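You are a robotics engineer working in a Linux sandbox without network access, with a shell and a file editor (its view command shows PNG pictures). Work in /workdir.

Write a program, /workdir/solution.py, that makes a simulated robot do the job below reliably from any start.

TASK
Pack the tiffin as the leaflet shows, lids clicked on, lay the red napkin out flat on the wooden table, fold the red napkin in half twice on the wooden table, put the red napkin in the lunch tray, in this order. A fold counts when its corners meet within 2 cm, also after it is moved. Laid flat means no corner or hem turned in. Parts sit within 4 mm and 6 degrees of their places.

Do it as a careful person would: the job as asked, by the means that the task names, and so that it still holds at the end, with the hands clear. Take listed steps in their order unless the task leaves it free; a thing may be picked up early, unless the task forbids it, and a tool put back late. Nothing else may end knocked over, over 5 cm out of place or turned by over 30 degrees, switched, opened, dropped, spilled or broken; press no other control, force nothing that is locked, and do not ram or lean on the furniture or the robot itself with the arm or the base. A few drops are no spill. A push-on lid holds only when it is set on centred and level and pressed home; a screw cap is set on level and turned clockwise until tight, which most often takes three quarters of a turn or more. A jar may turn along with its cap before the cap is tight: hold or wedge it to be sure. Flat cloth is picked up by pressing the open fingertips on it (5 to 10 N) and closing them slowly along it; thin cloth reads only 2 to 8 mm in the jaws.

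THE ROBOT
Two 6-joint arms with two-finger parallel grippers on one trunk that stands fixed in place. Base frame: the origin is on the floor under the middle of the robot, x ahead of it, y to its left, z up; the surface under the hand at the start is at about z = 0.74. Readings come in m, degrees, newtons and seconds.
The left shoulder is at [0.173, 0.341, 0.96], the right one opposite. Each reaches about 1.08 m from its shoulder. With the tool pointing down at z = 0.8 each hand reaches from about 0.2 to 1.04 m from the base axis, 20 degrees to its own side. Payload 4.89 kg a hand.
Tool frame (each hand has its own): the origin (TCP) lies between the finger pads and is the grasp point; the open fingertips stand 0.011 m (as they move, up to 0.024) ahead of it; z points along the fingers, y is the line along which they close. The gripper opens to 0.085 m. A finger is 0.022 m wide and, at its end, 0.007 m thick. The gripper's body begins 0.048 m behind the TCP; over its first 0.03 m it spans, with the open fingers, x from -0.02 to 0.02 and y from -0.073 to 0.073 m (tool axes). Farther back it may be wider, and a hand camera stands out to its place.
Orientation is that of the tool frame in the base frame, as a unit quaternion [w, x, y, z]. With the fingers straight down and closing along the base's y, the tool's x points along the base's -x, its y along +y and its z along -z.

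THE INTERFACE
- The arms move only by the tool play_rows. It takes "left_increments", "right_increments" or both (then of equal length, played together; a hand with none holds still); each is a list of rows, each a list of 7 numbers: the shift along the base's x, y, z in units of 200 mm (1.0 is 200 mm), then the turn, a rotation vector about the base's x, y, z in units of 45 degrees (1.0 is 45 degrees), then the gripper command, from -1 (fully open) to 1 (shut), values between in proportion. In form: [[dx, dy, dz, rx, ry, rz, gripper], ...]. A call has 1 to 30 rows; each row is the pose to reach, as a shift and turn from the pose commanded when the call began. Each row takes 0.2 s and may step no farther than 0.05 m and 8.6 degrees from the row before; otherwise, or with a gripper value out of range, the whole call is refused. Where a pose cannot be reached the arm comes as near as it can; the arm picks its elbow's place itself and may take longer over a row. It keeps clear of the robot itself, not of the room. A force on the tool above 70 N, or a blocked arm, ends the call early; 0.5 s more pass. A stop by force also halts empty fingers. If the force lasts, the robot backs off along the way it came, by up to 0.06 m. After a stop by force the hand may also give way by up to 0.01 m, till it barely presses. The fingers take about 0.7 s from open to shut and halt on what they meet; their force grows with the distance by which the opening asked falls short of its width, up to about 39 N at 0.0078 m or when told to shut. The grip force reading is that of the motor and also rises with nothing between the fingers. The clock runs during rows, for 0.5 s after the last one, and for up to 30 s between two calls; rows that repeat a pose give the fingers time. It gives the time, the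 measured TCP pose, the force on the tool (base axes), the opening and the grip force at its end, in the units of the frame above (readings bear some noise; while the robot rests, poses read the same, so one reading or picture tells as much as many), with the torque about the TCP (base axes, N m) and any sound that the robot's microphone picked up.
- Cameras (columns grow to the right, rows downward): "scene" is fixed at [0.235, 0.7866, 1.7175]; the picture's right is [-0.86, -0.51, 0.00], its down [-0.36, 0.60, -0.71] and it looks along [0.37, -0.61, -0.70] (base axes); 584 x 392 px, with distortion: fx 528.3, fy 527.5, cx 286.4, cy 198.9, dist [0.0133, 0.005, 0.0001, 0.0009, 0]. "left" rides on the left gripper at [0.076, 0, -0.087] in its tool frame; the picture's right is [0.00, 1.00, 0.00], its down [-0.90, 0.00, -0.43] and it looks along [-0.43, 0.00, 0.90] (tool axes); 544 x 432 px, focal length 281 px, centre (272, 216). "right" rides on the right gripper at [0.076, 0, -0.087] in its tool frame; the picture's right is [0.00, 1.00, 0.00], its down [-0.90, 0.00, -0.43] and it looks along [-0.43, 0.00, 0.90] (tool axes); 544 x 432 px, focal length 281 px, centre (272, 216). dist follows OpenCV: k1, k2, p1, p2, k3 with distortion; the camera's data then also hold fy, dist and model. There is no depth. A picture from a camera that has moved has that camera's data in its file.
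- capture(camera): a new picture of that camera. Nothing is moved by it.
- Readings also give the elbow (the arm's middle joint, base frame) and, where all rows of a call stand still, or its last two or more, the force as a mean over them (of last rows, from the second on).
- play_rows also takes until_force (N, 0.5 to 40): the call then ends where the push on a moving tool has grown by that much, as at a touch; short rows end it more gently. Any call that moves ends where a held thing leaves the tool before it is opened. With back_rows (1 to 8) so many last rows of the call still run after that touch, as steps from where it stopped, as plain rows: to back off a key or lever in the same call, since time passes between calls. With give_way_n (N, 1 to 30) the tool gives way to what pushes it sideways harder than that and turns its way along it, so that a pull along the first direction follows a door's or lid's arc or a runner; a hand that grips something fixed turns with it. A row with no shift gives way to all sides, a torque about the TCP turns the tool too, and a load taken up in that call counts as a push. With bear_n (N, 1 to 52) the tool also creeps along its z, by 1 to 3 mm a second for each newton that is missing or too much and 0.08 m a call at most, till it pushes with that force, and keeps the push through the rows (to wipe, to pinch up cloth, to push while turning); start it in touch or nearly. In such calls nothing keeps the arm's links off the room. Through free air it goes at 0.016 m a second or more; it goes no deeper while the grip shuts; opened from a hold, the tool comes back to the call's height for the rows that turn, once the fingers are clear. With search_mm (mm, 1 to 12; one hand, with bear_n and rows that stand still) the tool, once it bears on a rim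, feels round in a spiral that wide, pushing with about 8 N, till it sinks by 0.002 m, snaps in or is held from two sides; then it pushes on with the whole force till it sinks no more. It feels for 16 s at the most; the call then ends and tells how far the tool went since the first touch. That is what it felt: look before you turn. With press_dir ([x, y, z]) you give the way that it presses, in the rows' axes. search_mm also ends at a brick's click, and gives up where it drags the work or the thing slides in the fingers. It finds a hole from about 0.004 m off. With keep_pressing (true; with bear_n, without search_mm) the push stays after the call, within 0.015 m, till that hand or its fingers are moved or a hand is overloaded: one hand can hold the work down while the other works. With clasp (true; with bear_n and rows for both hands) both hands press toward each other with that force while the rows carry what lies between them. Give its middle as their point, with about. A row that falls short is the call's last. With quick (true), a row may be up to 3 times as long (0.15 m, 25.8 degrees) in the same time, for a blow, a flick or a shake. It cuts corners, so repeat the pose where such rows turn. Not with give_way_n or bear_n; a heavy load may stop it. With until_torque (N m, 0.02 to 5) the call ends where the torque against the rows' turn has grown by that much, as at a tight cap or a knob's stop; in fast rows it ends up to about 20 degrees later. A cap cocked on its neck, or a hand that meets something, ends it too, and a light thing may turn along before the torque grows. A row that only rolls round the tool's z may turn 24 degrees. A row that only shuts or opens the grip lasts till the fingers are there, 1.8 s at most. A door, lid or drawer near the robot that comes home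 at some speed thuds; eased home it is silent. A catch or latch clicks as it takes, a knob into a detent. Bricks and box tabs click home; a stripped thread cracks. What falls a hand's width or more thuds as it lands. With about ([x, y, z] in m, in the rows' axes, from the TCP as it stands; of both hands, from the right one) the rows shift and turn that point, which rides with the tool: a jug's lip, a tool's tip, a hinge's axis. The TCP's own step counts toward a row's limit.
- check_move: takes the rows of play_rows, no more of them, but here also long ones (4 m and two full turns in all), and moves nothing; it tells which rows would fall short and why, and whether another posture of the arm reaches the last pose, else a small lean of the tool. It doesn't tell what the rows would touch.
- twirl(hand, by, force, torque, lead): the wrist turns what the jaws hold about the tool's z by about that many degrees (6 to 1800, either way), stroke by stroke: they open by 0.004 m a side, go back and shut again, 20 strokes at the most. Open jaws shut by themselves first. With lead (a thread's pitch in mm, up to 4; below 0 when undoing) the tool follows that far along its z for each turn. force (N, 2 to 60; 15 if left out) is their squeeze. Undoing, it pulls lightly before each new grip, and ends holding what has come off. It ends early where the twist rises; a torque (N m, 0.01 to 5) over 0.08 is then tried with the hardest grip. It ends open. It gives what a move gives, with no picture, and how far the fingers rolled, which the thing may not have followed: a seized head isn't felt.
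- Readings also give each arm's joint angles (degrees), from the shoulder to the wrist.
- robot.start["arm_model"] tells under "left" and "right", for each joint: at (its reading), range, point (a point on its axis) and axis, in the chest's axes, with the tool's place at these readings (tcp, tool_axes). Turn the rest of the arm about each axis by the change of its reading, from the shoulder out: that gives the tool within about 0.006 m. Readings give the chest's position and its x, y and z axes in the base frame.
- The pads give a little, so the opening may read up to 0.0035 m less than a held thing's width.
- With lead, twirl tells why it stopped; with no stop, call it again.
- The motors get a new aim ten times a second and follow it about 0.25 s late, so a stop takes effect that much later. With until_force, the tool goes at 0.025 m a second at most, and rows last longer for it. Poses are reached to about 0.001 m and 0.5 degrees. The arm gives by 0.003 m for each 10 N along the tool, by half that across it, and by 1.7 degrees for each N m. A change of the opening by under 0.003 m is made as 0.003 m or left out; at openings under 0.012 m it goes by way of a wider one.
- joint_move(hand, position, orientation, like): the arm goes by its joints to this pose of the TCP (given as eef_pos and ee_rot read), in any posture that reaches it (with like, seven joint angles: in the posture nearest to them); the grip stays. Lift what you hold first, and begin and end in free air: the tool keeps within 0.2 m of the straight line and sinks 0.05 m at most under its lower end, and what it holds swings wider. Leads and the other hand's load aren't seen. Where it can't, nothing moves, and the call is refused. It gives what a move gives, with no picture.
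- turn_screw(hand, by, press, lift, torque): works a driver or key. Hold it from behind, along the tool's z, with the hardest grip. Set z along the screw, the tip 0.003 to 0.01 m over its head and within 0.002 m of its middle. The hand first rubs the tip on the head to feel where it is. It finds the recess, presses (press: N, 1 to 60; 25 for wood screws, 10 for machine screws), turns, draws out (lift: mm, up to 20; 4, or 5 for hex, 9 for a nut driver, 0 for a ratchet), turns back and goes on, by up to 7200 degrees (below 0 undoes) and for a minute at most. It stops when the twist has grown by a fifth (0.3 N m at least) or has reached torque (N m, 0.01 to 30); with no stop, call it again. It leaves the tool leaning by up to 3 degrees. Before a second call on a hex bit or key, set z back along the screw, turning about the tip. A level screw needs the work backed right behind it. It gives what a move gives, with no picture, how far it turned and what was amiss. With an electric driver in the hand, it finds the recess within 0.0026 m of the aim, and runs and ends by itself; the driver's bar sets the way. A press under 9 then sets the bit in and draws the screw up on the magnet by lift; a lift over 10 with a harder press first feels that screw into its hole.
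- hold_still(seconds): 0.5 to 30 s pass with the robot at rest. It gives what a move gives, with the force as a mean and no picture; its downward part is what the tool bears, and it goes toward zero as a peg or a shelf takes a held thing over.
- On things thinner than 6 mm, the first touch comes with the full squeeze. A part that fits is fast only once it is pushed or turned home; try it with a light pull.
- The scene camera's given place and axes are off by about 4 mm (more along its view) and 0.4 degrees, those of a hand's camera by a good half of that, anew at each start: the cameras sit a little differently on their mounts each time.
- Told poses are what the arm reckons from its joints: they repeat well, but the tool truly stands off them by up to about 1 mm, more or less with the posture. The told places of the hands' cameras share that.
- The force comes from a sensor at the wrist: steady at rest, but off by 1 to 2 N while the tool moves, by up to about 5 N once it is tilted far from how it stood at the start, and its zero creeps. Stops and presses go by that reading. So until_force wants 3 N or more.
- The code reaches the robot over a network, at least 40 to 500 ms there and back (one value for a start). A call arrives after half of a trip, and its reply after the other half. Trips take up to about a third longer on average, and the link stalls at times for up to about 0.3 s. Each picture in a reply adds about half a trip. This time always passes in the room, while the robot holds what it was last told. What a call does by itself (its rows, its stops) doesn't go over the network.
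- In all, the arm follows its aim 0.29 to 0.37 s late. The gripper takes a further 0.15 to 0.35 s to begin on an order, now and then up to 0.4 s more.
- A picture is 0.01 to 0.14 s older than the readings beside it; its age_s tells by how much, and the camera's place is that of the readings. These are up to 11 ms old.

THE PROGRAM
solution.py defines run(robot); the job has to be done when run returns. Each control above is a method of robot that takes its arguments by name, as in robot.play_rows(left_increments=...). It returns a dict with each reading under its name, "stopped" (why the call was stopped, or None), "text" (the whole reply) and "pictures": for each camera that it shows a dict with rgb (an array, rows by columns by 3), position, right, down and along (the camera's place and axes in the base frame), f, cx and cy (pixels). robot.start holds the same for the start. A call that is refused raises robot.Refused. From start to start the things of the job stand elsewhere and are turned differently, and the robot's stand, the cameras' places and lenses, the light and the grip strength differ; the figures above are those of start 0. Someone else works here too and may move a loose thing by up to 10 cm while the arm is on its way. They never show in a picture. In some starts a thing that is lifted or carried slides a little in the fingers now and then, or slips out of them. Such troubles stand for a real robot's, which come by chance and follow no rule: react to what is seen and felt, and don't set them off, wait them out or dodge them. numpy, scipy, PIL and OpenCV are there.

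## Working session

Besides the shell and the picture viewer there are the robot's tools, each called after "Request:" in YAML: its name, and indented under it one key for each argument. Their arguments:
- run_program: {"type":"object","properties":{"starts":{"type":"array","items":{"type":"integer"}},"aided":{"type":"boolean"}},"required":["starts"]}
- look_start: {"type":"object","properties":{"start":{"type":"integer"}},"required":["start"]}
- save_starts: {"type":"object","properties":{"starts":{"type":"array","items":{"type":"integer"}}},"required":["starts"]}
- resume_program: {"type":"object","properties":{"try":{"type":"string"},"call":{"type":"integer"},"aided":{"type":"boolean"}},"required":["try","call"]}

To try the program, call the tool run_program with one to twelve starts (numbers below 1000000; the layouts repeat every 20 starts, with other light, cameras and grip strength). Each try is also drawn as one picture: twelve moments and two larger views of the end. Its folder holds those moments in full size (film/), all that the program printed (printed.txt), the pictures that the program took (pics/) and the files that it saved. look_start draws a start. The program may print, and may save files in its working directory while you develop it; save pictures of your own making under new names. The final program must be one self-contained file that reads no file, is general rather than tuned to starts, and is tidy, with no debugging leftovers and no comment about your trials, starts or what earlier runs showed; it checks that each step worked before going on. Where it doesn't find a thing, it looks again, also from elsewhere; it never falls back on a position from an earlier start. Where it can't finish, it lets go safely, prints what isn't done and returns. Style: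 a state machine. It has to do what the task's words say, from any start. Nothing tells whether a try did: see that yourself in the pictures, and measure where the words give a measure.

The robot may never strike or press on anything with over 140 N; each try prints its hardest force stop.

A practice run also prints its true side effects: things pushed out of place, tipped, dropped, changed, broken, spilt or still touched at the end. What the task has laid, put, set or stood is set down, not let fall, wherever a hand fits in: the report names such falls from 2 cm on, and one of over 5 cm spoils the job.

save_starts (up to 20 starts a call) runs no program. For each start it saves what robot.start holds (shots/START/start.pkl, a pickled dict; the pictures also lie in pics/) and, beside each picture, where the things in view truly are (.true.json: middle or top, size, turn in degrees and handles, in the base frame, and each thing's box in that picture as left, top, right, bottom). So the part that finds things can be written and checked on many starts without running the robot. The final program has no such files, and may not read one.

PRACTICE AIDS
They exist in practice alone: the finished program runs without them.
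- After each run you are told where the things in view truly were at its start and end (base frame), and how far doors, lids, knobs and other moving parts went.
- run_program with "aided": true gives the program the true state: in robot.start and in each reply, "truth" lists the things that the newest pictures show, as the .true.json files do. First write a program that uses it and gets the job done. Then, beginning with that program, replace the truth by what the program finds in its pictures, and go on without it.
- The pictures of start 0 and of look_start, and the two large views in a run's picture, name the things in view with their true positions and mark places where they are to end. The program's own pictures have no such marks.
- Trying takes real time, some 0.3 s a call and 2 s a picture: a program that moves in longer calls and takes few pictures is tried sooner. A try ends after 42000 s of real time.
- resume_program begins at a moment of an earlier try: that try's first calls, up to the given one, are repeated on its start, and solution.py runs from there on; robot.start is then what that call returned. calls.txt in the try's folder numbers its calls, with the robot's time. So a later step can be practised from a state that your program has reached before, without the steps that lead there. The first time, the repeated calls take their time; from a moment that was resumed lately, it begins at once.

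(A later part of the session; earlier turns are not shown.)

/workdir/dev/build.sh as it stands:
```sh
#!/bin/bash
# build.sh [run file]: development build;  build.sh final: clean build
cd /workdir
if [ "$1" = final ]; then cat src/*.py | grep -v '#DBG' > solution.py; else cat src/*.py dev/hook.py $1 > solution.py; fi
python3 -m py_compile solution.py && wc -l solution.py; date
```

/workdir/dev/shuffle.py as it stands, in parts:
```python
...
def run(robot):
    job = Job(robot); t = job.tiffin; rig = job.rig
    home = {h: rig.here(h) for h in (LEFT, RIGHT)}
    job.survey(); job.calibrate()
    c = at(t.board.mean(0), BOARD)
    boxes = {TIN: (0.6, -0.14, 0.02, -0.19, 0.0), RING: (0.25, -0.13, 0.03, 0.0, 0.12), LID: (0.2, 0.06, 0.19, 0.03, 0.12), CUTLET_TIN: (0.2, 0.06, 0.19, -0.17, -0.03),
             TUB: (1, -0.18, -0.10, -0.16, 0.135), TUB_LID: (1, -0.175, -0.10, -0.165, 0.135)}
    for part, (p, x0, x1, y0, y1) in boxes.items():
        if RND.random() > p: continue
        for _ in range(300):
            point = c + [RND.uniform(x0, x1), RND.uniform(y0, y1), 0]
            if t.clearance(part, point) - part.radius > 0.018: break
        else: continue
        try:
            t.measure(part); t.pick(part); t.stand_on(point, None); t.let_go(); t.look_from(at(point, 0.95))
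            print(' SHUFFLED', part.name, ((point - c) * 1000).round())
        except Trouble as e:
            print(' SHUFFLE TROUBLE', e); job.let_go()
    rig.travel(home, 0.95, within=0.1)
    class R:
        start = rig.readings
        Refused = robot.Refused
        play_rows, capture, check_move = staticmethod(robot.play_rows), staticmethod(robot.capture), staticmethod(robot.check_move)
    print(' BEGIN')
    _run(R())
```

```bash
cd /workdir && cat src/e_tiffin.py
```

```text
# ---------------------------------------------------------------- packing the tiffin

@dataclass(frozen=True)
class Grasp:
    entry: float        # opening on the way down
    squeeze: float      # opening asked for to hold the part
    width: float        # what the jaws then read
    leeway: float       # by how much that reading may differ
    release: float      # opening that lets it go
    depth: float        # of the fingertips under the traced rim
    seat: float         # height of that rim over the bottom tin's rim, once the part is in its place
    top: float = 0.0    # of the part's highest point over the traced rim
    side: float = 0.0   # of the jaws from the part's axis
    slack: float = 0.0  # by how much the jaws may miss that axis where room is short


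GRASPS = {
    TIN: Grasp(0.024, 0.0, 0.0042, 0.0027, 0.018, 0.018, 0.0, side=0.0505),
    TUB: Grasp(0.060, 0.039, 0.0437, 0.0027, 0.052, 0.015, -0.015, slack=0.008),
    TUB_LID: Grasp(0.066, 0.047, 0.0517, 0.0027, 0.059, 0.0085, -0.0095, top=0.0015, slack=0.006),
    RING: Grasp(0.016, 0.048, 0.047, 0.005, 0.028, 0.0045, -0.023, top=0.002),
    CUTLET_TIN: Grasp(0.022, 0.0, 0.0042, 0.0027, 0.018, 0.018, 0.043, side=0.0505),
    LID: Grasp(0.050, 0.0, 0.026, 0.003, 0.045, -0.011, 0.0455, top=0.026),
}
FINGER = [(0.008, 0.0), (0.012, 0.015), (0.015, 0.03), (0.032, 0.05)]  # its thickness, so far back from its tip
PAD = 0.016     # from the fingertips back to the middle of the pads
CAMERA_CORNER = [0.1, 0.0, -0.065]  # in the tool's axes
TUB_PARTS = (TUB, TUB_LID)
COVERS = (CUTLET_TIN, LID)
LOOKOUTS = [(0.52, 0.27, 1.10), (0.55, 0.40, 1.05), (0.55, 0.14, 1.05), (0.72, 0.36, 1.02), (0.72, 0.18, 1.02),
            (0.42, 0.30, 1.02), (0.60, -0.02, 1.08), (0.60, 0.55, 1.08)]
MOST_LEAN = 35  # of a hand that picks or places, so that its camera stays above the parts
ROLL_YAW = 105  # the way in which the wrist leans to roll a part over: to the left, off the board
CLICKS = ('snap', 'click')


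class Tiffin:
    """Packs the tiffin with the left hand."""

    def __init__(self, rig):
        self.rig = rig
        self.places = {}    # part: where it was last seen
        self.packed = []
        self.board = None   # its corners
        self.held = None    # the part in the jaws
        self.offset = None  # of the middle of its rim, in the tool's axes
        self.doubted = None     # where a part lay when it last seemed not to be between the fingers
        self.sides = collections.deque([(-70, 20), (-20, 70), (-45, 45)])   # yaws to look from; trouble brings on the next pair

    # -- looking

    def top(self):
        """Height of the highest part that is not in the hand."""
        tops = [disc.centre[2] + GRASPS[part].top + part.radius * length(disc.axis[:2])
                for part, disc in self.places.items() if part is not self.held]
        return max(tops + [BOARD + CUTLET_TIN.height])

    def seat(self, part):
        """Where the middle of the part's rim belongs."""
        return self.places[TIN].centre + GRASPS[part].seat * UP

    def look_from(self, pos, yaw=0.0):
        self.rig.travel({LEFT: Pose(np.array(pos), down(yaw), OPEN)}, self.top() + 0.045, within=0.15)
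        return self.rig.look(LEFT)

    def looks(self, part, point):
        """How a part looks at a point: down in the tin the ring shows only its top face."""
        return SUNK_RING if part is RING and TIN in self.places and length(point - self.seat(RING)) < 0.01 else part

    def spot(self, view, part, around, reach):
        """Seeks the part at the height of a point first, then at the other heights where it could lie."""
        loose = BOARD + part.height
        highest = loose if part is TIN else max(BOARD + TIN.height + GRASPS[part].seat, loose + TIN.height)
        fits = []
        for z in [around[2], *np.arange(loose, highest + 0.01, 0.014)]:
            fits.append(spot(view, self.looks(part, at(around, z)), at(around, z), reach))
            if fits[-1][1] > 0.7 or part not in self.places:
                break
        return max(fits, key=lambda fit: fit[1])[0]

    def spot_anywhere(self, view, part):
        return self.spot(view, part, at(view.tcp + [0.08, 0, 0], BOARD + part.height), view.tcp[2] - BOARD)

    def survey(self):
        """Looks over the table until every part has been seen."""
        for lookout in LOOKOUTS:
            view = self.look_from(lookout)
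            for part in GRASPS:
                disc = part not in self.places and self.spot_anywhere(view, part)
                if disc:
                    self.places[part] = disc
            if len(self.places) == len(GRASPS):
                return self.find_board()
        raise Trouble('not found: ' + ', '.join(part.name for part in GRASPS if part not in self.places))

    def find_board(self):
        middle = np.mean([disc.centre for disc in self.places.values()], 0)
        grid = plan_grid(at(middle, BOARD), 0.3, 0.004)
        for shift in (0.0, -0.08, 0.08):
            r, g, b = np.moveaxis(self.look_from(at(middle + [shift, 0, 0], 1.08)).colours(grid), -1, 0)
            self.board = patch_corners(grid, (b > 1.04 * r) & (b < 1.35 * r) & (g > r) & (r > 60))
            if self.board is not None and depth_inside(self.board, self.board.mean(0)) > TIN.radius:
                return
        raise Trouble('the board under the parts is not to be seen')

    def close_views(self, part, guess, yaws):
        """Pictures of the part from close by and from several sides, with its pose in each; None if it is not there."""
        views, discs = [], []
        # With the hand a little past the part, the camera looks down into the tin.
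        past = 0.03 if part is CUTLET_TIN or length((guess - self.seat(TIN))[:2]) < 0.1 else 0.0
        for yaw in yaws:
            view = self.look_from(at(guess + past * toward(yaw), max(guess[2] + 0.08, self.top() + 0.045)), yaw)
            disc = self.spot(view, part, guess, 0.03)
            if not disc:
                return None
            views.append(view)
            discs.append(disc)
        return views, discs

    def guesses(self, part):
        """Places to seek a part: where it was, where a wider look shows it, in the stack, all over the table."""
        last = self.places[part].centre
        yield last
        for count, lookout in enumerate([at(last - [0.04, 0, 0], 1.02)] + LOOKOUTS):
            disc = self.spot_anywhere(self.look_from(lookout), part)
            if disc and disc.centre[0] < self.board[:, 0].max() + 0.1:
                yield disc.centre
            if count == 0 and part is not TIN:
                yield self.seat(part)

    def find(self, part, yaws):
        for guess in self.guesses(part):
            found = self.close_views(part, guess, yaws)
            if found:
                return found
        raise Trouble(f'the {part.name} is not to be seen')

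    def measure(self, part):
        """The part's pose from two sides."""
        views, discs = self.find(part, self.sides[0])
        guess = Disc.of(np.mean([disc.numbers() for disc in discs], 0))
        disc, share = close_fit(views, self.looks(part, guess.centre), guess)
        overturned = part in TUB_PARTS and looks_hollow(views, part, disc) != (part is TUB)
        if overturned and part is TUB and share < 0.7:
            disc, share = close_fit(views, OVERTURNED_TUB, disc)
        report(self.rig, 'measure', part, disc, share)  #DBG
        if share < 0.45:
            self.places[part] = discs[-1]
            raise Trouble(f'the pictures of the {part.name} do not agree')
        level = np.radians(disc.tilt) * 2 * part.radius < 0.6 * (BOARD - TABLE)
        on_board = depth_inside(self.board, disc.centre) > 0.008 + (0 if level else part.radius)
        if on_board and abs(disc.centre[2] - part.height - BOARD) < 0.002:
            disc = Disc(at(disc.centre, BOARD + part.height), UP)
        elif level:
            disc.axis = UP
        disc.fallen = 2 * overturned
        self.places[part] = disc
        return disc

    def tub_lies_on_side(self):
        """Whether the tub is found as a yellow patch that is oblong from straight above."""
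        for lookout in LOOKOUTS:
            found = lying_tub(self.look_from(lookout), lookout, 0.2)
            for _ in range(2):
                if found:
                    middle = found[0].centre
                    found = lying_tub(self.look_from(at(middle + [0.076, 0, 0], self.top() + 0.07)), middle, 0.05)
            if found and found[1] < 0.85:
                self.places[TUB] = found[0]
                return True
        return False

    def lies_askew(self, part):
        """Whether pictures from all round show the part tipped over or perched on another."""
        views = []
        for reach in (0.15, 0.25):
            views += [self.look_from(at(self.seat(TIN) - reach * toward(yaw), 0.99), yaw) for yaw in (-80, -140, -25, 80, 140, 25)]
            guess = tinted_spot(views, part, self.seat(TIN))
            disc, support = any_pose(views[:6], part, guess) if guess else (None, 0.0)
            if disc: report(self.rig, 'any', part, disc, support)  #DBG
            if support > 0.45:
                break
        else:
            return False
        for view in views:
            with contextlib.suppress(Trouble):
                self.follow_stack(view)
                break
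        perched = disc.centre[2] > BOARD + part.height + 0.015 and length(disc.centre - self.seat(part)) > 0.015
        if perched or disc.tilt > 15:
            self.places[part] = replace(disc, fallen=1, lie=(heading(disc.axis) + 90) % 180 - 90 if disc.tilt > 15 else None)
        return perched or disc.tilt > 15

    def calibrate(self):
        """Finds out how the camera sits on the hand."""
        views, discs = self.find(CUTLET_TIN, (70, -10, -90))
        fits = [fit_pose([view], CUTLET_TIN, disc)[0] for view, disc in zip(views, discs)]
        mount, disc = fit_mount(views, CUTLET_TIN, fits)
        report(self.rig, f'mount {mount * 1000}', CUTLET_TIN, disc, agreement(views, CUTLET_TIN, disc))  #DBG
        if length(mount[:3]) > 0.015 or agreement(views, CUTLET_TIN, disc) < 0.45:
            raise Trouble('the pictures for the camera check do not agree')
        self.rig.cameras[LEFT].mount = mount
        self.places[CUTLET_TIN] = disc

    def follow(self, view, part, disc):
        """How far the part is from where it is expected, if a picture shows it about there and so tilted; else None."""
        found, share = best_fit([view], part, around_pose(disc, 0.004, 0.0007, 0), (1, 1, 0.0005, 0.005, 0.005), disc)
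        report(self.rig, f'follow {(found.centre - disc.centre) * 1000}', part, found, share)  #DBG
        return at(found.centre - disc.centre, 0) if share > 0.4 else None

    def shift_stack(self, shift):
        for part in [TIN] + self.packed:
            self.places[part] = Disc(self.places[part].centre + at(shift, 0), UP)

    def follow_stack(self, view):
        """Notes where the stack stands, by its uppermost tin. Gives how far it has moved."""
        part = CUTLET_TIN if CUTLET_TIN in self.packed else TIN
        shift = self.follow(view, part, Disc(self.seat(part), UP))
        if shift is None:
            now = spot(view, part, self.seat(part), 0.12)[0]
            if not now or now.tilt > 4:
                raise Trouble(f'the {part.name} no longer stands where it did')
            shift = at(now.centre - self.seat(part), 0)
        if length(shift) > 0.0015:
            self.shift_stack(shift)
        return length(shift)

    def clearance(self, part, point):
        """How far a point is from the other parts."""
        return min(length((point - place.centre)[:2]) - other.radius
                   for other, place in self.places.items() if other is not part and other not in self.packed)

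    def room(self, part, point):
        """How much room a part would have all round, standing on the board at a point."""
        return min(self.clearance(part, point) - part.radius, depth_inside(self.board, point) - 0.7 * part.radius)

    def free_spot(self, part, rolling=False, blocked=()):
        """The roomiest spot of the board; to roll the part over there, the leaning hand needs room too."""
        def merit(point):
            for_hand = self.clearance(part, point + 0.08 * toward(ROLL_YAW)) - 0.06 if rolling else np.inf
            from_blocked = [length(point - other) - 0.08 for other in blocked]
            return min(self.room(part, point), for_hand, *from_blocked) - 0.3 * stretch(LEFT, point)

        return max(plan_grid(at(self.board.mean(0), BOARD), 0.15, 0.005).reshape(-1, 3), key=merit)

    def inner_spot(self, part):
        """The nearest spot well inside the board, as far as the part and the fingers have a free way to one."""
        start = self.places[part].centre
        needed = min(self.clearance(part, start) - 0.001, part.radius + 0.025)

        def merit(point):
            barred = any(self.clearance(part, passed) < needed for passed in np.linspace(start, point, 6))
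            return min(depth_inside(self.board, point), part.radius + 0.02) - 0.1 * length(point - start) - barred

        return max(plan_grid(start, 0.08, 0.005).reshape(-1, 3), key=merit)

    # -- picking up

    def finger_room(self, part, pose):
        """How much room the other parts and the table leave to a hand that grips a part in this pose."""
        inner, outer = sorted([pose.gap / 2, GRASPS[part].width / 2])
        points = pose.pos + pose.rot.apply([CAMERA_CORNER] + [
            [x, side * y, tip_length(GRASPS[part].width) - back] for x in (-0.012, 0, 0.012) for side in (-1, 1)
            for thickness, back in FINGER for y in (inner, outer, outer + thickness)])
        gaps = [0.012, 3 * (points[:, 2].min() - TABLE)]
        for other, place in self.places.items():
            if other is not part:
                beside = np.linalg.norm((points - place.centre)[:, :2], axis=-1) - other.radius
                if GRASPS[other].side:
                    within = length((self.places[part].centre - place.centre)[:2]) < other.radius - part.radius / 2
                    beside = (-beside if within else beside) - 0.002
                gaps.append(np.maximum(beside, points[:, 2] - place.centre[2] - GRASPS[other].top).min())
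        return min(gaps)

    def grasp_pose(self, part):
        """The way of holding the part that leaves the fingers most room and turns the wrist least."""
        grasp, disc = GRASPS[part], self.places[part]
        yaws, slack = (range(-90, 91, 5), grasp.slack) if disc.lie is None else ([disc.lie], 2 * grasp.slack)
        leans = [MOST_LEAN] + [lean for lean in (20, 5) if 0 < disc.tilt - lean < 50]
        aims = np.linspace(-1, 1, 5) if slack else [0]
        choices = []
        for yaw, lean, side, miss in itertools.product(yaws, leans, {-grasp.side, grasp.side}, aims):
            square, rot = swing(UP, disc.axis) * down(yaw), swing(UP, disc.axis, lean) * down(yaw)
            pads = disc.centre + square.apply([miss * slack, side, grasp.depth * (1 - 0.25 * abs(miss)) - PAD])
            pose = Pose(pads + rot.apply([0, 0, PAD - tip_length(grasp.width)]), rot, grasp.release if miss else grasp.entry)
            crowding = np.exp(-self.finger_room(part, pose) / 0.004)
            strain = abs(yaw) / 1200 + 6 * stretch(LEFT, pose.pos - rot.apply(WRIST * UP))
            choices.append((crowding + strain + 0.55 * abs(miss) + max(0.0, disc.tilt - lean) / 150, pose))
        pose = min(choices, key=lambda choice: choice[0])[1]
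        wrist = pose.pos - pose.rot.apply(WRIST * UP)
        too_far = max(0.0, stretch(LEFT, wrist) - 0.05)
        return replace(pose, rot=swing(UP, unit(at(ARM_BASES[LEFT] - wrist[:2], 0)), np.degrees(too_far / WRIST)) * pose.rot)

    def jaws_hold(self, part):
        return abs(self.rig.gap(LEFT) - GRASPS[part].width) < GRASPS[part].leeway

    def close_on(self, part):
        for rows in (3, 1):
            self.rig.grip([LEFT], GRASPS[part].squeeze, rows)
            if self.jaws_hold(part):
                self.held = part
                return
        self.rig.grip([LEFT], GRASPS[part].entry)
        raise Trouble(f'the jaws did not close on the {part.name}')

    def pick(self, part):
        rig, grasp, disc = self.rig, GRASPS[part], self.places[part]
        pose = self.grasp_pose(part)
        back = pose.rot.apply(-UP)
        rig.travel({LEFT: pose.shifted(back * (grasp.depth + grasp.top + 0.035))}, self.top() + 0.04, step=0.03)
        touched = rig.feel({LEFT: pose}, step=0.005)
        confirmed = self.doubted is not None and length(disc.centre - self.doubted) < 0.002
        shift = 0 * UP if disc.fallen or confirmed else self.follow(rig.look(LEFT), part, disc)
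        self.doubted = None
        if shift is None or length(shift) > 0.003 or (touched and length(rig.pos(LEFT) - pose.pos) > 0.004):
            self.doubted = disc.centre
            raise Trouble(f'the {part.name} is not between the fingers')
        if touched:
            rig.play({LEFT: rig.here(LEFT).shifted(0.003 * back)})
        self.close_on(part)
        self.offset = rig.rot(LEFT).inv().apply(disc.centre - rig.pos(LEFT))
        self.offset[1] = np.sign(self.offset[1]) * grasp.side

    def in_hand(self):
        """Where the held part should be, by the way it was gripped."""
        rot = self.rig.rot(LEFT)
        return Disc(self.rig.pos(LEFT) + rot.apply(self.offset), rot.apply(-UP))

    def check_grip(self):
        part = self.held
        if not self.jaws_hold(part):
            self.held = None
            raise Trouble(f'the {part.name} slipped out of the fingers')

    def check_hold(self, view):
        """Makes sure that the part still sits in the jaws as it was gripped, and notes how far it has sagged."""
        part, expected = self.held, self.in_hand()
        tries = around_pose(expected, 0.0028, 0.0007, 0, (0.0, -0.001, -0.002))
        found, share = best_fit([view], part, tries, (1, 1, 0.0015, 0.012, 0.012), expected)
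        slip = found.centre - expected.centre
        report(self.rig, f'hold {slip * 1000}', part, found, share)  #DBG
        if share < 0.4 and part is RING and not colours_suit(view, part, expected):
            self.held = None
        if share < 0.4 or length(slip[:2]) > 0.003 or found.tilt > 3:
            raise Trouble(f'the {part.name} has slipped')
        self.offset[2] += max(0.0, -slip[2])

    # -- setting down

    def carrying(self, centre, rot=None):
        """The pose that holds the part level with the middle of its rim at a point."""
        aim = self.rig.aims[LEFT].upright()
        rot = aim.rot if rot is None else rot
        return Pose(centre - rot.apply(self.offset), rot, aim.gap)

    def carry(self, point, rot=None):
        """Carries the part low over the others to above a point."""
        pose = self.carrying(at(point, self.top() + self.held.height + 0.01), rot)
        self.rig.travel({LEFT: pose}, pose.pos[2], step=0.02, within=0.0015)
        self.check_grip()

    def let_go(self):
        rig, grasp = self.rig, GRASPS[self.held]
        rig.grip([LEFT], grasp.release, rows=3)
        self.held = None
        away = rig.rot(LEFT).apply([0, 0, -(grasp.depth + grasp.top + 0.025)])
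        rig.play({LEFT: rig.here(LEFT).shifted(away)}, step=0.008)

    def withdraw(self):
        """Lifts the empty hand clear of the parts and unwinds its wrist."""
        rig = self.rig
        clear = rig.here(LEFT).at_height(max(min(rig.pos(LEFT)[2], 1.0), self.top()) + 0.05)
        rig.play({LEFT: clear}, step=0.01)
        rig.move({LEFT: replace(clear, rot=down())}, within=0.15)

    def draw_in(self, rot):
        """Brings the held part in from the board's border, low over the board. Gives the spot that it is then over."""
        part, point = self.held, self.inner_spot(self.held)
        pose = self.carrying(at(point, BOARD + part.height + 0.008), rot)
        self.rig.move({LEFT: self.rig.aims[LEFT].at_height(pose.pos[2])}, step=0.01)
        self.rig.move({LEFT: pose}, step=0.012)
        self.check_grip()
        return point

    def lower_onto(self, point):
        """Lowers the held part onto a spot of the board. Says whether nothing was in the way."""
        part, rot = self.held, self.rig.aims[LEFT].rot
        self.rig.feel({LEFT: self.carrying(at(point, TABLE + part.height - 0.004), rot)})
        self.places[part], disc = Disc(at(point, BOARD + part.height), UP), self.in_hand()
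        return disc.centre[2] < BOARD + part.height + 0.016 + part.radius * length(disc.axis[:2])

    def stand_on_board(self, rot=None, rolling=False):
        """Stands the held part on a free spot, or on another if it meets something there. Gives that spot."""
        tried = []
        for _ in range(4):
            tried.append(self.free_spot(self.held, rolling, tried))
            self.carry(tried[-1], rot)
            if self.lower_onto(tried[-1]):
                break
        return tried[-1]

    def set_down(self, rot=None):
        self.stand_on_board(rot)
        self.let_go()

    def waiting_place(self, part):
        """Where the held part leaves the stack in view: over it, or beside it if it would hide it."""
        if part not in COVERS:
            return self.seat(part)
        aside = self.rig.rot(LEFT).apply([0, 0.105, 0])
        side = self.offset[1] if GRASPS[part].side else aside @ (self.rig.pos(LEFT) - self.seat(part))
        return self.seat(part) + np.copysign(1, side) * aside

    def lower_into_place(self, part, nudge):
        """Lowers the held part until it rests. Says whether it went home."""
        rig = self.rig
        goal = at(self.places[TUB if part is TUB_LID else TIN].centre, self.seat(part)[2]) + nudge
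        self.carry(goal)
        pose = self.carrying(goal)
        if part is RING:
            # The fingers are inside the ring, so they can only go down as far as the tub's lid.
            pose = pose.at_height(self.seat(TUB_LID)[2] + GRASPS[TUB_LID].top + tip_length(GRASPS[RING].release))
            rig.feel({LEFT: pose}, step=0.003)
            home = rig.pos(LEFT)[2] < pose.pos[2] + 0.005
        else:
            rests = rig.feel({LEFT: pose.shifted(-0.008 * UP)}, step=0.003)
            print('   short', round((rig.pos(LEFT)[2] - pose.pos[2]) * 1000, 1), rests)  #DBG
            if 0.0025 < rig.pos(LEFT)[2] - pose.pos[2] < 0.007:
                rig.press([LEFT], 6, rows=2, search_mm=2)
                print('SEARCHED', part.name, (rig.pos(LEFT) - pose.pos) * 1000)  #DBG
            home = rests and rig.pos(LEFT)[2] < pose.pos[2] + 0.0025
        return home and (part in COVERS or self.follow_stack(rig.look(LEFT)) < 0.003)

    def insert(self, part, nudge):
        for _ in range(3):
            self.carry(self.waiting_place(part))
            view = self.rig.look(LEFT)
            self.check_hold(view)
            if self.follow_stack(view) < 0.004:
                break
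        if not self.lower_into_place(part, nudge):
            raise Trouble(f'the {part.name} does not go into its place')
        self.places[part] = Disc(self.seat(part), UP)
        self.let_go()

    # -- the steps

    def stand_tin(self):
        """Says whether the bottom tin stands level and well on the board; moves it to such a place if not."""
        if CUTLET_TIN in self.packed:
            self.shift_stack(self.measure(CUTLET_TIN).centre - self.seat(CUTLET_TIN))
            return True
        disc = self.measure(TIN)
        for part in self.packed:
            if length(self.places[part].centre - self.seat(part)) > 0.004:
                self.places[part] = Disc(self.seat(part), UP)
        no_better_place = self.room(TIN, self.free_spot(TIN)) < 0.012
        if disc.tilt < 2 and (depth_inside(self.board, disc.centre) > 0.7 * TIN.radius or no_better_place):
            return True
        self.pick(TIN)
        self.set_down()
        return False

    def turn_upright(self, part):
        """Rolls a fallen part over on a free spot, by a quarter turn with each new grip."""
        rig, grasp, disc = self.rig, GRASPS[part], self.places[part]
        middles = [part.height / 2, grasp.width / 2][-disc.fallen:]
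        self.pick(part)
        self.carry(disc.centre, down(ROLL_YAW / 2))
        point = self.stand_on_board(down(ROLL_YAW), rolling=True)

        def leaning(lean, height, gap=grasp.squeeze):
            return {LEFT: tips_at(point, ROLL_YAW, grasp.width, lean, height=BOARD - TABLE + height).opened(gap)}

        def shows_tub_bottom():
            face = Disc(point + middles[-1] * UP - part.height / 2 * toward(ROLL_YAW), toward(ROLL_YAW))
            return deep_yellow(rig.look(LEFT).colours(face.centre + 0.007 * face.spokes(12))).mean() > 0.5

        for middle in middles:
            leans, height, self.held = [20, -70], max(0.001, middle - 0.012), None
            rig.grip([LEFT], grasp.release, rows=3)
            rig.move(leaning(leans[0], height, grasp.release), step=0.005)
            if len(middles) == 1 and shows_tub_bottom():
                leans.reverse()
                rig.move(leaning(leans[0], height, grasp.release), step=0.005)
            self.close_on(part)
            peek2(self, f'regrip {leans}', part)  #DBG
            for lean in leans:
                rig.move(leaning(lean, 0.03), step=0.01)
            rig.feel(leaning(leans[1], 0.0))
            peek2(self, 'rolled', part)  #DBG
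        self.let_go()
        rig.move({LEFT: rig.here(LEFT).upright().at_height(self.top() + 0.06)})
        peek2(self, 'left', part)  #DBG

    def seated(self, part):
        """Whether a part that has just been measured sits in its place."""
        disc = self.places[part]
        miss = disc.centre - self.seat(part)
        if part in COVERS and abs(miss[2]) < 0.0025 and disc.tilt < 2:
            # Only a cover that is nested in the stack lies this low and level.
            self.shift_stack(miss)
        elif part not in COVERS and length(miss[:2]) < 0.01:
            self.follow_stack(self.rig.look(LEFT))
        miss = disc.centre - self.seat(part)
        return length(miss[:2]) < 0.004 and abs(miss[2]) < 0.0035 and disc.tilt < 6

    def put(self, part, failures):
        """Moves a part to its seat, or to a level spot first; after repeated failures it aims a little to one side."""
        disc = self.places[part]
        self.pick(part)
        self.rig.sounds = ''
        lean = self.in_hand().tilt
        askew = disc.fallen or disc.tilt > 2 or lean > 2.5
        levelled = swing(disc.axis, UP, lean + MOST_LEAN) * self.rig.aims[LEFT].rot
        at_border = depth_inside(self.board, disc.centre) < part.radius + 0.01 and self.clearance(part, disc.centre) > part.radius
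        draws_in = at_border and part in TUB_PARTS
        point = self.draw_in(levelled) if draws_in else disc.centre
        if not askew:
            self.insert(part, 0.0013 * toward(137 * failures) * (failures > 2))
        elif draws_in and self.room(part, point) > 0:
            self.lower_onto(point)
            self.let_go()
        else:
            self.set_down(levelled)
            peek2(self, 'left', part)  #DBG

    def click(self, part):
        """Presses on the middle of a lid, harder and harder, until it is heard to snap."""
        rig = self.rig
        pose = Pose(self.seat(part) + (GRASPS[part].top + tip_length(0)) * UP, down(), 0.0)
        rig.travel({LEFT: pose.shifted(0.03 * UP)}, self.top() + 0.04)
        rig.grip([LEFT], 0.0)
        if not rig.feel({LEFT: pose.shifted(-0.007 * UP)}) or rig.pos(LEFT)[2] > pose.pos[2] + 0.004:
            raise Trouble(f'the {part.name} is not under the fingers')
        for force in (20, 30, 40, 52):
            rig.press([LEFT], force, rows=6)
            if any(sound in rig.sounds for sound in CLICKS):
                break
        rig.play({LEFT: pose.shifted(0.05 * UP)}, step=0.01)
        return any(sound in rig.sounds for sound in CLICKS)
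```

```bash
cd /workdir && cat src/z_run.py && cat dev/hook.py && cat dev/drop.py dev/fall.py && cat dev/g.sh dev/f.sh dev/d.sh
```

```text
# ---------------------------------------------------------------- the state machine

class State(enum.Enum):
    SURVEY = 'finding the parts'
    CALIBRATE = 'checking the camera'
    STAND_TIN = 'standing the bottom tin level'
    FIND_PART = 'looking at a part'
    SEEK_TUB = 'seeking a tub that has rolled'
    LOOK_ROUND = 'seeing whether a part has tipped'
    TURN_UPRIGHT = 'turning a fallen part upright'
    PUT_PART = 'putting a part in the tiffin'
    CLICK_LID = 'clicking a lid on'
    FIND_TRAY = 'finding the tray'
    INSPECT = 'looking at the napkin'
    SPREAD = 'spreading the napkin'
    SHAKE_OUT = 'laying the napkin out'
    SQUARE_UP = 'smoothing the napkin'
    DRAW_TO_EDGE = 'drawing the napkin to the edge'
    FOLD = 'folding the napkin'
    TURN_HALF = 'turning the halved napkin'
    TURN_QUARTER = 'turning the quartered napkin'
    PUT_IN_TRAY = 'putting the napkin in the tray'
    CHECK_TRAY = 'looking into the tray'
    DONE = 'done'


class Job:
    """One method for each state: it does that step and names the next state.

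    The tiffin's states check their own work; those of the napkin leave that to INSPECT and CHECK_TRAY.
    """
    PACKING_ORDER = (TUB, TUB_LID, RING, CUTLET_TIN, LID)
    GOALS = ('pack the tiffin', 'lay the napkin out flat', 'fold it once', 'fold it twice', 'put it in the tray')

    def __init__(self, robot):
        self.rig = Rig(robot)
        self.tiffin = Tiffin(self.rig)
        self.napkin = Napkin(self.rig, self.tiffin)
        self.failures = collections.Counter()
        self.laid_flat = False

    def packed(self):
        return LID in self.tiffin.packed

    def part(self):
        return self.PACKING_ORDER[len(self.tiffin.packed)]

    def part_done(self):
        self.tiffin.packed.append(self.part())
        return State.FIND_TRAY if self.packed() else State.FIND_PART

    def not_done(self):
        return self.GOALS[self.packed() + self.laid_flat + self.napkin.folds:]

    # -- the tiffin's states

    def survey(self):
        self.rig.move({RIGHT: Pose(np.array([0.5, -0.35, 1.05]), down(), OPEN)})
        self.tiffin.survey()
        return State.CALIBRATE

    def calibrate(self):
        self.tiffin.calibrate()
        return State.STAND_TIN

    def stand_tin(self):
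        return State.FIND_PART if self.tiffin.stand_tin() else State.STAND_TIN

    def find_part(self):
        if self.tiffin.measure(self.part()).fallen:
            return State.TURN_UPRIGHT
        if not self.tiffin.seated(self.part()):
            return State.PUT_PART
        return State.CLICK_LID if self.part() in (TUB_LID, LID) else self.part_done()

    def seek_tub(self):
        return State.TURN_UPRIGHT if self.tiffin.tub_lies_on_side() else State.STAND_TIN

    def look_round(self):
        return State.PUT_PART if self.tiffin.lies_askew(self.part()) else State.STAND_TIN

    def turn_upright(self):
        self.tiffin.turn_upright(self.part())
        return State.FIND_PART

    def put_part(self):
        was_askew = self.tiffin.places[self.part()].fallen
        self.tiffin.put(self.part(), self.failures[self.part()])
        return State.STAND_TIN if was_askew else State.FIND_PART

    def click_lid(self):
        return self.part_done() if self.tiffin.click(self.part()) else State.PUT_PART

    # -- the napkin's states

    def find_tray(self):
        self.napkin.survey()
        return State.INSPECT

    def inspect(self):
        napkin = self.napkin
        sheet = napkin.look()
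        overhangs = napkin.overhangs()
        hidden = OVERHANGS[napkin.folds] * (sheet.tip(BACK)[0] < napkin.edge + 0.004)
        while napkin.folds and not sheet.measures(SIZES[napkin.folds][0] - hidden, SIDE / 2, 0.03):
            napkin.folds -= 1
        if napkin.folds:
            if overhangs:
                return State.FOLD if napkin.folds == 1 else State.PUT_IN_TRAY
            if abs(napkin.turn_due()) > 15:
                return State.TURN_HALF if napkin.folds == 1 else State.TURN_QUARTER
            return State.DRAW_TO_EDGE
        smoothed = self.laid_flat
        self.laid_flat = bool(sheet.measures(SIDE - hidden, SIDE, 0.018) and sheet.dents.max() < 0.012)
        if self.laid_flat:
            if overhangs:
                return State.FOLD
            return State.SQUARE_UP if abs(sheet.skew) > (0.01 if smoothed else 0.004) and not hidden else State.DRAW_TO_EDGE
        far = napkin.far_corners()
        return State.SHAKE_OUT if length(far[LEFT] - far[RIGHT]) > 0.8 * SIDE else State.SPREAD

    def spread(self):
        self.napkin.spread()
        return State.INSPECT

    def shake_out(self):
        self.napkin.shake_out()
        return State.INSPECT

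    def square_up(self):
        self.napkin.square_up()
        return State.INSPECT

    def draw_to_edge(self):
        self.napkin.draw_to_edge()
        return State.INSPECT

    def fold(self):
        self.napkin.fold()
        return State.INSPECT

    def turn_half(self):
        self.napkin.turn_half()
        return State.INSPECT

    def turn_quarter(self):
        self.napkin.turn_quarter()
        return State.INSPECT

    def put_in_tray(self):
        self.napkin.put_in_tray()
        return State.CHECK_TRAY

    def check_tray(self):
        return State.DONE if self.napkin.lies_in_tray() else State.INSPECT

    # -- after trouble

    def let_go(self):
        if self.packed():
            return self.napkin.let_go()
        if self.tiffin.held:
            self.tiffin.set_down()
        self.tiffin.withdraw()

    def after_trouble(self, state):
        """The state to go on from."""
        if state in (State.SURVEY, State.CALIBRATE, State.FIND_TRAY, State.CHECK_TRAY):
            return state
        if self.packed():
            return State.INSPECT
        self.failures[self.part()] += 1
        self.tiffin.sides.rotate(-1)
        if self.part().tint and state is not State.LOOK_ROUND:
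            return State.LOOK_ROUND
        return State.SEEK_TUB if state is State.FIND_PART and self.part() is TUB else State.STAND_TIN


def run(robot):
    job, state, visits = Job(robot), State.SURVEY, collections.Counter()
    state = begin(job, robot)  #DBG
    while state is not State.DONE:
        step = state, len(job.tiffin.packed)
        visits[step] += 1
        if visits[step] > (60 if state is State.INSPECT else 12):
            print('Not done:', ', '.join(job.not_done()))
            return
        if stop_here(job, state, visits[step]): return  #DBG
        try:
            state = getattr(job, state.name.lower())()
        except (Trouble, robot.Refused) as trouble:
            print(f'While {state.value}: {trouble}')
            with contextlib.suppress(Trouble, robot.Refused):
                job.let_go()
            state = job.after_trouble(state)


# ---- development hooks
import pickle, builtins
np.set_printoptions(precision=1, suppress=True, linewidth=200)
_log = open('log.txt', 'w'); _n = [0]; _truth = {}
def print(*a):
    builtins.print(*a, file=_log, flush=True)
    if str(a[0])[:1] != ' ': builtins.print(*a)
def _tr(r):
    t = r.get('truth') or []
    if isinstance(t, dict): t = t.get('things', t)
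    _truth.update({x['name']: x for x in t})
def keep(rig, hand, reply):
    _n[0] += 1; _tr(reply); c = rig.cameras[hand]
    pickle.dump(dict(reply, mount=c.mount, wood_sum=c.wood_sum, state={k: v for k, v in rig.readings.items() if k not in ('pictures', 'arm_model')}), open(f'cap_{_n[0]:03d}.pkl', 'wb'))
    print(f'  pic {_n[0]} {hand}')
def played(rig, goals, options):
    l = rig.readings; _tr(l)
    for h in goals:
        print(f"      t={l['time_s']} {h[0]} p={l[h+'_eef_pos']} e={(rig.pos(h)-goals[h].pos)*1000} F={l[h+'_contact_force']} g={l[h+'_finger_gap']}/{l[h+'_finger_force']}", {k: v for k, v in options.items() if k != 'press_dir'} or '', l.get('heard', ''), (l['stopped'] or '')[10:85], 'REACH' if 'out of reach' in l['text'] else '')
_N = {'bottom tin': ('bottom tiffin tin', .023), 'mayo tub': ('mini mayo tub', .014), 'tub lid': ('white tub lid', .0052), 'cooling ring': ('cooling ring', .0085), 'cutlet tin': ('cutlet tin', .025), 'tiffin lid': ('tiffin lid', -.009)}
def report(rig, tag, part, disc, share):
    n, h = _N[part.name]; t = _truth.get(n)
    print(f'  {tag} {part.name} {disc.centre*1000} tilt {disc.tilt:.1f} share {share:.2f}', f"ERR {(disc.centre-h*disc.axis-t['centre'])*1000} truetilt {t['tilt']}" if t else '')
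K = {}
def _corners(n):
    t = _truth.get('red napkin')
    if not t or 'own_corners' not in t: return ''
    c = np.array(t['own_corners']); o = ((c - at(n.spot(0), TABLE)) * 1000).round().astype(int)
    d = np.linalg.norm(c[:, None] - c[None], axis=-1) * 1000
    return ' '.join(f'{x},{y},{z}' for x, y, z in o) + f" top {round(t['top_z']*1000-740)} open {t['lies_open']}" + (f' SPREAD {d.max():.0f}' if d.max() < 100 else f' PAIRS {d[0,3]:.0f} {d[1,2]:.0f}' if d[0, 3] < 80 else f' DIAG {d[0,2]-d[1,3]:.0f}')
def seen(n):
    s = n.sheet; o = ((s.corners - n.spot(0)) * 1000).round().astype(int)
    print(' SEEN', ' '.join(f'{x},{y}' for x, y, z in o), f'share {s.share:.3f} skew {s.skew*1000:.0f} sides', (s.sides * 1000).round(), 'dents', (s.dents * 1000).round(), '| TRUE', _corners(n), 'pic', _n[0], 'call', _calls[0])
    im = np.nan_to_num(s.colours).clip(0, 255).astype(np.uint8)[:, :, ::-1].copy()
    px = lambda p: np.round((np.array(p) - s.grid[0, 0])[:, 1::-1] / PLAN_STEP).astype(np.int32)
    cv2.polylines(im, [px(s.outline)], True, (0, 160, 0)); cv2.polylines(im, [px(s.corners)], True, (255, 0, 0))
    for p in px(_truth.get('red napkin', {}).get('own_corners', np.zeros((0, 3)))): cv2.circle(im, tuple(map(int, p)), 2, (0, 0, 0), -1)
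    cv2.imwrite(f'sheet_{_n[0]:03d}.png', im[::-1, ::-1])
def peek(n, tag, hands):
    if not K.get('peek'): return
    for h in hands: n.rig.look(h)
    if not hands: _tr(n.rig.robot.capture(camera='scene'))
    print(' PEEK', tag, _corners(n), 'gaps', n.rig.gap(LEFT), n.rig.gap(RIGHT), 'pic', _n[0], 'call', _calls[0])
_calls = [0]
def counted(robot):
    for name in ('play_rows', 'capture', 'check_move'):
        def wrap(f):
            def g(**k): _calls[0] += 1; return f(**k)
            return g
        setattr(robot, name, wrap(getattr(robot, name)))
def which(robot): return {0.2096: 9, 0.5448: 5, 0.2069: 206, 0.2097: 200, 0.2143: 201, 0.2506: 42, 0.1626: 209, -0.1028: 1, 0.09: 203, 0.1205: 51, 0.362: 210, 0.0341: 47, 0.3495: 211, 0.3895: 48, 0.3841: 202, 0.4197: 17, 0.2274: 208, 0.4218: 205, 0.4542: 18, 0.133: 207, 0.2441: 43, 0.1469: 204, 0.0981: 4, 0.0651: 46, 0.2115: 3, 0.3585: 64, 0.0306: 69, 0.2701: 39, 0.3058: 23, -0.1702: 33, -0.0284: 8, 0.5448: 5, 0.4197: 17, 0.1765: 35, 0.0581: 26, 0.1958: 27, 0.1079: 21, 0.2096: 9, 0.0339: 2, 0.135: 70, 0.4273: 90, 0.093: 11, 0.5177: 25, 0.2513: 13, 0.0393: 6, -0.0524: 14, 0.367: 19, 0.1769: 130, 0.0385: 65, 0.1119: 29, 0.2447: 30, -0.1339: 49, 0.3687: 24, -0.0639: 36, 0.3896: 41, 0.1422: 7, 0.235: 0, 0.1196: 150, 0.3465: 31, 0.3197: 44, 0.3795: 22, 0.1325: 20, 0.466: 110, 0.1327: 10, 0.4542: 18, 0.1878: 15, 0.1576: 32, 0.3656: 45, 0.2177: 37, 0.3796: 12, 0.2148: 16, 0.1229: 50, 0.0981: 4, 0.1634: 38, 0.2137: 61, -0.1028: 1, 0.1874: 28, 0.4662: 34}.get(round(float(robot.start['pictures']['scene']['position'][0]), 4))
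def begin(job, robot):
    counted(robot); _tr(robot.start); setup(which(robot) if 'scene' in robot.start.get('pictures', {}) else None)
    job.tiffin.sides.rotate(-K.get('sides', 0)); print(' K', K.get('note', ''))
    if K.get('seed'):
        job.tiffin.places[TUB] = Disc(np.array([0.55, 0.3, BOARD + 0.028]), UP); job.failures[TUB] = 1
    if not K.get('napkin_only'): return State.SURVEY
    job.survey(); job.calibrate()
    while not job.tiffin.stand_tin(): pass
    job.tiffin.packed = [LID]
    return State.FIND_TRAY
def stop_here(job, state, visits):
    print(' STATE', state.name, len(job.tiffin.packed), job.rig.readings['time_s'], 'call', _calls[0])
    if state is State.FIND_TRAY: print(' MOUNT', job.rig.cameras[LEFT].mount.round(5).tolist())
    if len(job.tiffin.packed) >= K.get('until', 99): print('REACHED'); return True
    if visits > K.get('limit', {}).get(state.name, 99): print('STOPPED', state.name); return True
def peek2(t, tag, part):
    if not K.get('peek2'): return
    t.rig.look(LEFT); x = _truth.get(_N[part.name][0])
    print(' PEEK', tag, x and (x['centre'], x['tilt']), 'gap', t.rig.gap(LEFT), 'pic', _n[0], 'call', _calls[0], t.rig.readings['left_joint angles'])

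import random
RND = random.SystemRandom()
_drops = collections.Counter()
_carry = Tiffin.carry
def carry(self, point, rot=None):
    part, rig = self.held, self.rig
    pose = self.carrying(at(point, self.top() + part.height + 0.01))
    far = length((pose.pos - rig.pos(LEFT))[:2])
    if rot is None and far > 0.05 and _drops[part] < K['drops'].get(part.name, 0) and length((point - self.seat(TIN))[:2]) < 0.11 and (part not in COVERS or RND.random() < 0.6):
        _drops[part] += 1
        rig.move({LEFT: rig.aims[LEFT].at_height(pose.pos[2])}, 0.02)
        n = int(np.ceil(far / 0.02)); k = RND.randint(max(0, n - 5), max(0, n - 2)); gap = GRASPS[part].release
        rows = [rig._row(LEFT, pose, (i + 1) / n) for i in range(n)]
        for r in rows[k:]: r[6] = 1 - 2 * gap / OPEN
        rig.readings = rig.robot.play_rows(left_increments=rows + [rows[-1]] * 3); rig.aims[LEFT] = rig.here(LEFT).opened(gap)
        rig.grip([LEFT], GRASPS[part].squeeze)
        _truth.pop(_N[part.name][0], None); rig.look(LEFT); _tr(rig.robot.capture(camera='scene')); t = _truth.get(_N[part.name][0])
        print(' DROP', part.name, f'{k}/{n}', t and ((np.array(t['centre']) - at(self.seat(TIN), BOARD)) * 1000).round(), t and t['tilt'], 'call', _calls[0])
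    _carry(self, point, rot)
Tiffin.carry = carry
def setup(i):
    K.update(peek2=1, limit=dict(FIND_TRAY=0, TURN_UPRIGHT=7, STAND_TIN=9), until=1, drops={'mayo tub': 4})

import random
RND = random.SystemRandom()
_drops = collections.Counter()
_carry = Tiffin.carry
class Halt(Exception): pass
def true_now(self, part):
    _truth.pop(_N[part.name][0], None); self.rig.look(LEFT); _tr(self.rig.robot.capture(camera='scene')); return _truth.get(_N[part.name][0])
def carry(self, point, rot=None):
    part, rig = self.held, self.rig
    if rot is None and _drops[part] < K['drops'].get(part.name, 0) and length((point - self.seat(TIN))[:2]) < 0.004:
        _drops[part] += 1
        way = toward(heading(self.in_hand().centre - point) + RND.uniform(-50, 50))
        d = RND.uniform(0.04, 0.05 + 0.9 * part.radius)
        if K.get('lie'):
            # stand it on its side at a free spot, facing any way
            spot_ = self.free_spot(part); yaw = RND.choice([y for y in range(-155, 146, 5) if min(self.clearance(part, spot_ + k * toward(y)) for k in (0.08, 0.15, 0.22)) > 0.085] or [110]); _carry(self, spot_)
            rig.move({LEFT: rig.aims[LEFT].shifted(0.05 * UP)})
            r = turn(toward(yaw - 90), -88) * down(yaw)
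            rig.move({LEFT: self.carrying(at(spot_, 0.9), down(yaw))}); rig.move({LEFT: self.carrying(at(spot_, 0.9), r)}, within=0.05)
            rig.feel({LEFT: self.carrying(at(spot_, 0.79), r)}); assert self.in_hand().centre[2] < 0.82; print(' PEEK left at', self.in_hand().centre * 1000); rig.grip([LEFT], 0.03, rows=3)
            rig.play({LEFT: rig.here(LEFT).shifted(r.apply([0, 0, -0.06]))}, step=0.01)
        else: _carry(self, point + d * way)
        rig.grip([LEFT], GRASPS[part].entry, rows=2); rig.grip([LEFT], GRASPS[part].entry, rows=3)
        rig.play({LEFT: rig.here(LEFT).shifted(0.06 * UP)}, step=0.015)
        t = true_now(self, part)
        print(' DROP', part.name, f'd={d*1000:.0f}', t and ((np.array(t['centre']) - at(self.seat(TIN), BOARD)) * 1000).round(), t and t['tilt'], 'call', _calls[0])
        if K.get('corpus') and t and t['tilt'] > 15:
            self.held = None
            for yaw in (-150, -90, -30, 30, 90, 150):
                self.look_from(at(point - 0.12 * toward(yaw), 0.99), yaw)
            print(' CORPUS', part.name, _n[0] - 5)
            raise Halt
        if t and t['tilt'] > 15: _drops[part] = 99
        self.held = None
        raise Trouble(f'the {part.name} slipped out of the fingers')
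    _carry(self, point, rot)
Tiffin.carry = carry
_run = run
def run(robot):
    try: _run(robot)
    except Halt: pass
def setup(i):
    name = ['cutlet tin', 'cutlet tin', 'tiffin lid', 'cutlet tin'][i % 4]
    K.update(lie=i % 2, peek2=1)
    Job.PACKING_ORDER = (TUB, RING) if name == 'cooling ring' else (TUB, TUB_LID, RING, CUTLET_TIN, LID) if K['lie'] else (CUTLET_TIN, LID)
    K.update(limit=dict(FIND_TRAY=0, TURN_UPRIGHT=7, LOOK_ROUND=4), until=4 if K['lie'] else 1 + (name != 'cutlet tin'), drops={name: 4})
#!/bin/bash
cd /workdir; for n in "$@"; do for d in $(ls -dv runs/${n}_*); do echo -n "== ${d#runs/} "; grep -E " SHUFFLE|^[^ ]" $d/log.txt | sed -E "s/SHUFFLED//; s/While (putting a part in the tiffin|looking at a part)//; s/ +0\.\]/]/; s/ +/ /g" | tr '\n' ';' | cut -c1-700;  sed -n '/BEGIN/,$p' $d/log.txt | grep -E "^  measure" | grep -vE "tilt [01]\." | sed -E 's/measure//; s/\[.*\]//; s/ +/ /g' | tr '\n' ';'; echo; done; done
#!/bin/bash
cd /workdir; for n in "$@"; do for d in $(ls -dv runs/${n}_*); do echo "== $d"; grep -E " DROP|PEEK left|  any |^[^ ]" $d/log.txt | grep -v "slipped out" | sed -E "s/gap 0.*//; s/While (putting a part in the tiffin|looking at a part)//; s/\(\[[^]]*\], //; s/any [a-z ]*\[[^]]*\]/any/; s/ +/ /g" | tr '\n' ';' | cut -c1-900; done; done
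#!/bin/bash
cd /workdir; for n in "$@"; do for d in $(ls -dv runs/${n}_*); do echo "== $d"; grep -E " DROP|PEEK left|PEEK regrip .-70|^[^ ]" $d/log.txt | grep -v "slipped out" | sed -E "s/gap 0.*//; s/While (putting a part in the tiffin|looking at a part)//; s/mayo tub //; s/\(\[[^]]*\], //; s/ +/ /g" | tr '\n' ';' | cut -c1-900; done; done
```

```bash
cd /workdir && diff dev/src_095/e_tiffin.py src/e_tiffin.py; for f in a_head b_view c_rims d_rig f_sheet g_cloth h_napkin z_run; do diff dev/src_095/$f.py src/$f.py; done
```

```text
27a28
> TUB_PARTS = (TUB, TUB_LID)
142c143
<         overturned = part in (TUB, TUB_LID) and looks_hollow(views, part, disc) != (part is TUB)
---
>         overturned = part in TUB_PARTS and looks_hollow(views, part, disc) != (part is TUB)
236c237
<     def free_spot(self, part, rolling=False):
---
>     def free_spot(self, part, rolling=False, blocked=()):
240c241,242
<             return min(self.room(part, point), for_hand) - 0.3 * stretch(LEFT, point)
---
>             from_blocked = [length(point - other) - 0.08 for other in blocked]
>             return min(self.room(part, point), for_hand, *from_blocked) - 0.3 * stretch(LEFT, point)
243a246,256
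>     def inner_spot(self, part):
>         """The nearest spot well inside the board, as far as the part and the fingers have a free way to one."""
>         start = self.places[part].centre
>         needed = min(self.clearance(part, start) - 0.001, part.radius + 0.025)
> 
>         def merit(point):
>             barred = any(self.clearance(part, passed) < needed for passed in np.linspace(start, point, 6))
>             return min(depth_inside(self.board, point), part.radius + 0.02) - 0.1 * length(point - start) - barred
> 
>         return max(plan_grid(start, 0.08, 0.005).reshape(-1, 3), key=merit)
> 
276c289,292
<         return min(choices, key=lambda choice: choice[0])[1]
---
>         pose = min(choices, key=lambda choice: choice[0])[1]
>         wrist = pose.pos - pose.rot.apply(WRIST * UP)
>         too_far = max(0.0, stretch(LEFT, wrist) - 0.05)
>         return replace(pose, rot=swing(UP, unit(at(ARM_BASES[LEFT] - wrist[:2], 0)), np.degrees(too_far / WRIST)) * pose.rot)
312a329,334
>     def check_grip(self):
>         part = self.held
>         if not self.jaws_hold(part):
>             self.held = None
>             raise Trouble(f'the {part.name} slipped out of the fingers')
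> 
336,337c358
<         part = self.held
<         pose = self.carrying(at(point, self.top() + part.height + 0.01), rot)
---
>         pose = self.carrying(at(point, self.top() + self.held.height + 0.01), rot)
339,341c360
<         if not self.jaws_hold(part):
<             self.held = None
<             raise Trouble(f'the {part.name} slipped out of the fingers')
---
>         self.check_grip()
357,361c376,400
<     def stand_on(self, point, rot):
<         """Lowers the held part onto a point of the board."""
<         self.carry(point, rot)
<         self.rig.feel({LEFT: self.carrying(at(point, TABLE + self.held.height - 0.004))})
<         self.places[self.held] = Disc(at(point, BOARD + self.held.height), UP)
---
>     def draw_in(self, rot):
>         """Brings the held part in from the board's border, low over the board. Gives the spot that it is then over."""
>         part, point = self.held, self.inner_spot(self.held)
>         pose = self.carrying(at(point, BOARD + part.height + 0.008), rot)
>         self.rig.move({LEFT: self.rig.aims[LEFT].at_height(pose.pos[2])}, step=0.01)
>         self.rig.move({LEFT: pose}, step=0.012)
>         self.check_grip()
>         return point
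> 
>     def lower_onto(self, point):
>         """Lowers the held part onto a spot of the board. Says whether nothing was in the way."""
>         part, rot = self.held, self.rig.aims[LEFT].rot
>         self.rig.feel({LEFT: self.carrying(at(point, TABLE + part.height - 0.004), rot)})
>         self.places[part], disc = Disc(at(point, BOARD + part.height), UP), self.in_hand()
>         return disc.centre[2] < BOARD + part.height + 0.016 + part.radius * length(disc.axis[:2])
> 
>     def stand_on_board(self, rot=None, rolling=False):
>         """Stands the held part on a free spot, or on another if it meets something there. Gives that spot."""
>         tried = []
>         for _ in range(4):
>             tried.append(self.free_spot(self.held, rolling, tried))
>             self.carry(tried[-1], rot)
>             if self.lower_onto(tried[-1]):
>                 break
>         return tried[-1]
364c403
<         self.stand_on(self.free_spot(self.held), rot)
---
>         self.stand_on_board(rot)
427,428c466,470
<         rig, grasp, point = self.rig, GRASPS[part], self.free_spot(part, rolling=True)
<         middles = [part.height / 2, grasp.width / 2][-self.places[part].fallen:]
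---
>         rig, grasp, disc = self.rig, GRASPS[part], self.places[part]
>         middles = [part.height / 2, grasp.width / 2][-disc.fallen:]
>         self.pick(part)
>         self.carry(disc.centre, down(ROLL_YAW / 2))
>         point = self.stand_on_board(down(ROLL_YAW), rolling=True)
437,439d478
<         self.pick(part)
<         self.carry(point, down(ROLL_YAW / 2))
<         self.stand_on(point, down(ROLL_YAW))
474,477c513,524
<         if disc.fallen or disc.tilt > 2:
<             rot = self.rig.aims[LEFT].rot
<             levelled = swing(disc.axis, UP, slant(rot.apply(-UP)) + MOST_LEAN) * rot
<             self.carry(disc.centre, levelled)
---
>         lean = self.in_hand().tilt
>         askew = disc.fallen or disc.tilt > 2 or lean > 2.5
>         levelled = swing(disc.axis, UP, lean + MOST_LEAN) * self.rig.aims[LEFT].rot
>         at_border = depth_inside(self.board, disc.centre) < part.radius + 0.01 and self.clearance(part, disc.centre) > part.radius
>         draws_in = at_border and part in TUB_PARTS
>         point = self.draw_in(levelled) if draws_in else disc.centre
>         if not askew:
>             self.insert(part, 0.0013 * toward(137 * failures) * (failures > 2))
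>         elif draws_in and self.room(part, point) > 0:
>             self.lower_onto(point)
>             self.let_go()
>         else:
480,481d526
<         else:
<             self.insert(part, 0.0013 * toward(137 * failures) * (failures > 2))
```

```bash
cd /workdir && sed -i 's/t.stand_on(point, None)/t.carry(point); t.lower_onto(point)/' dev/shuffle.py && dev/build.sh dev/shuffle.py
```

```text
2087 solution.py
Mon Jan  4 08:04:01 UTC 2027
```

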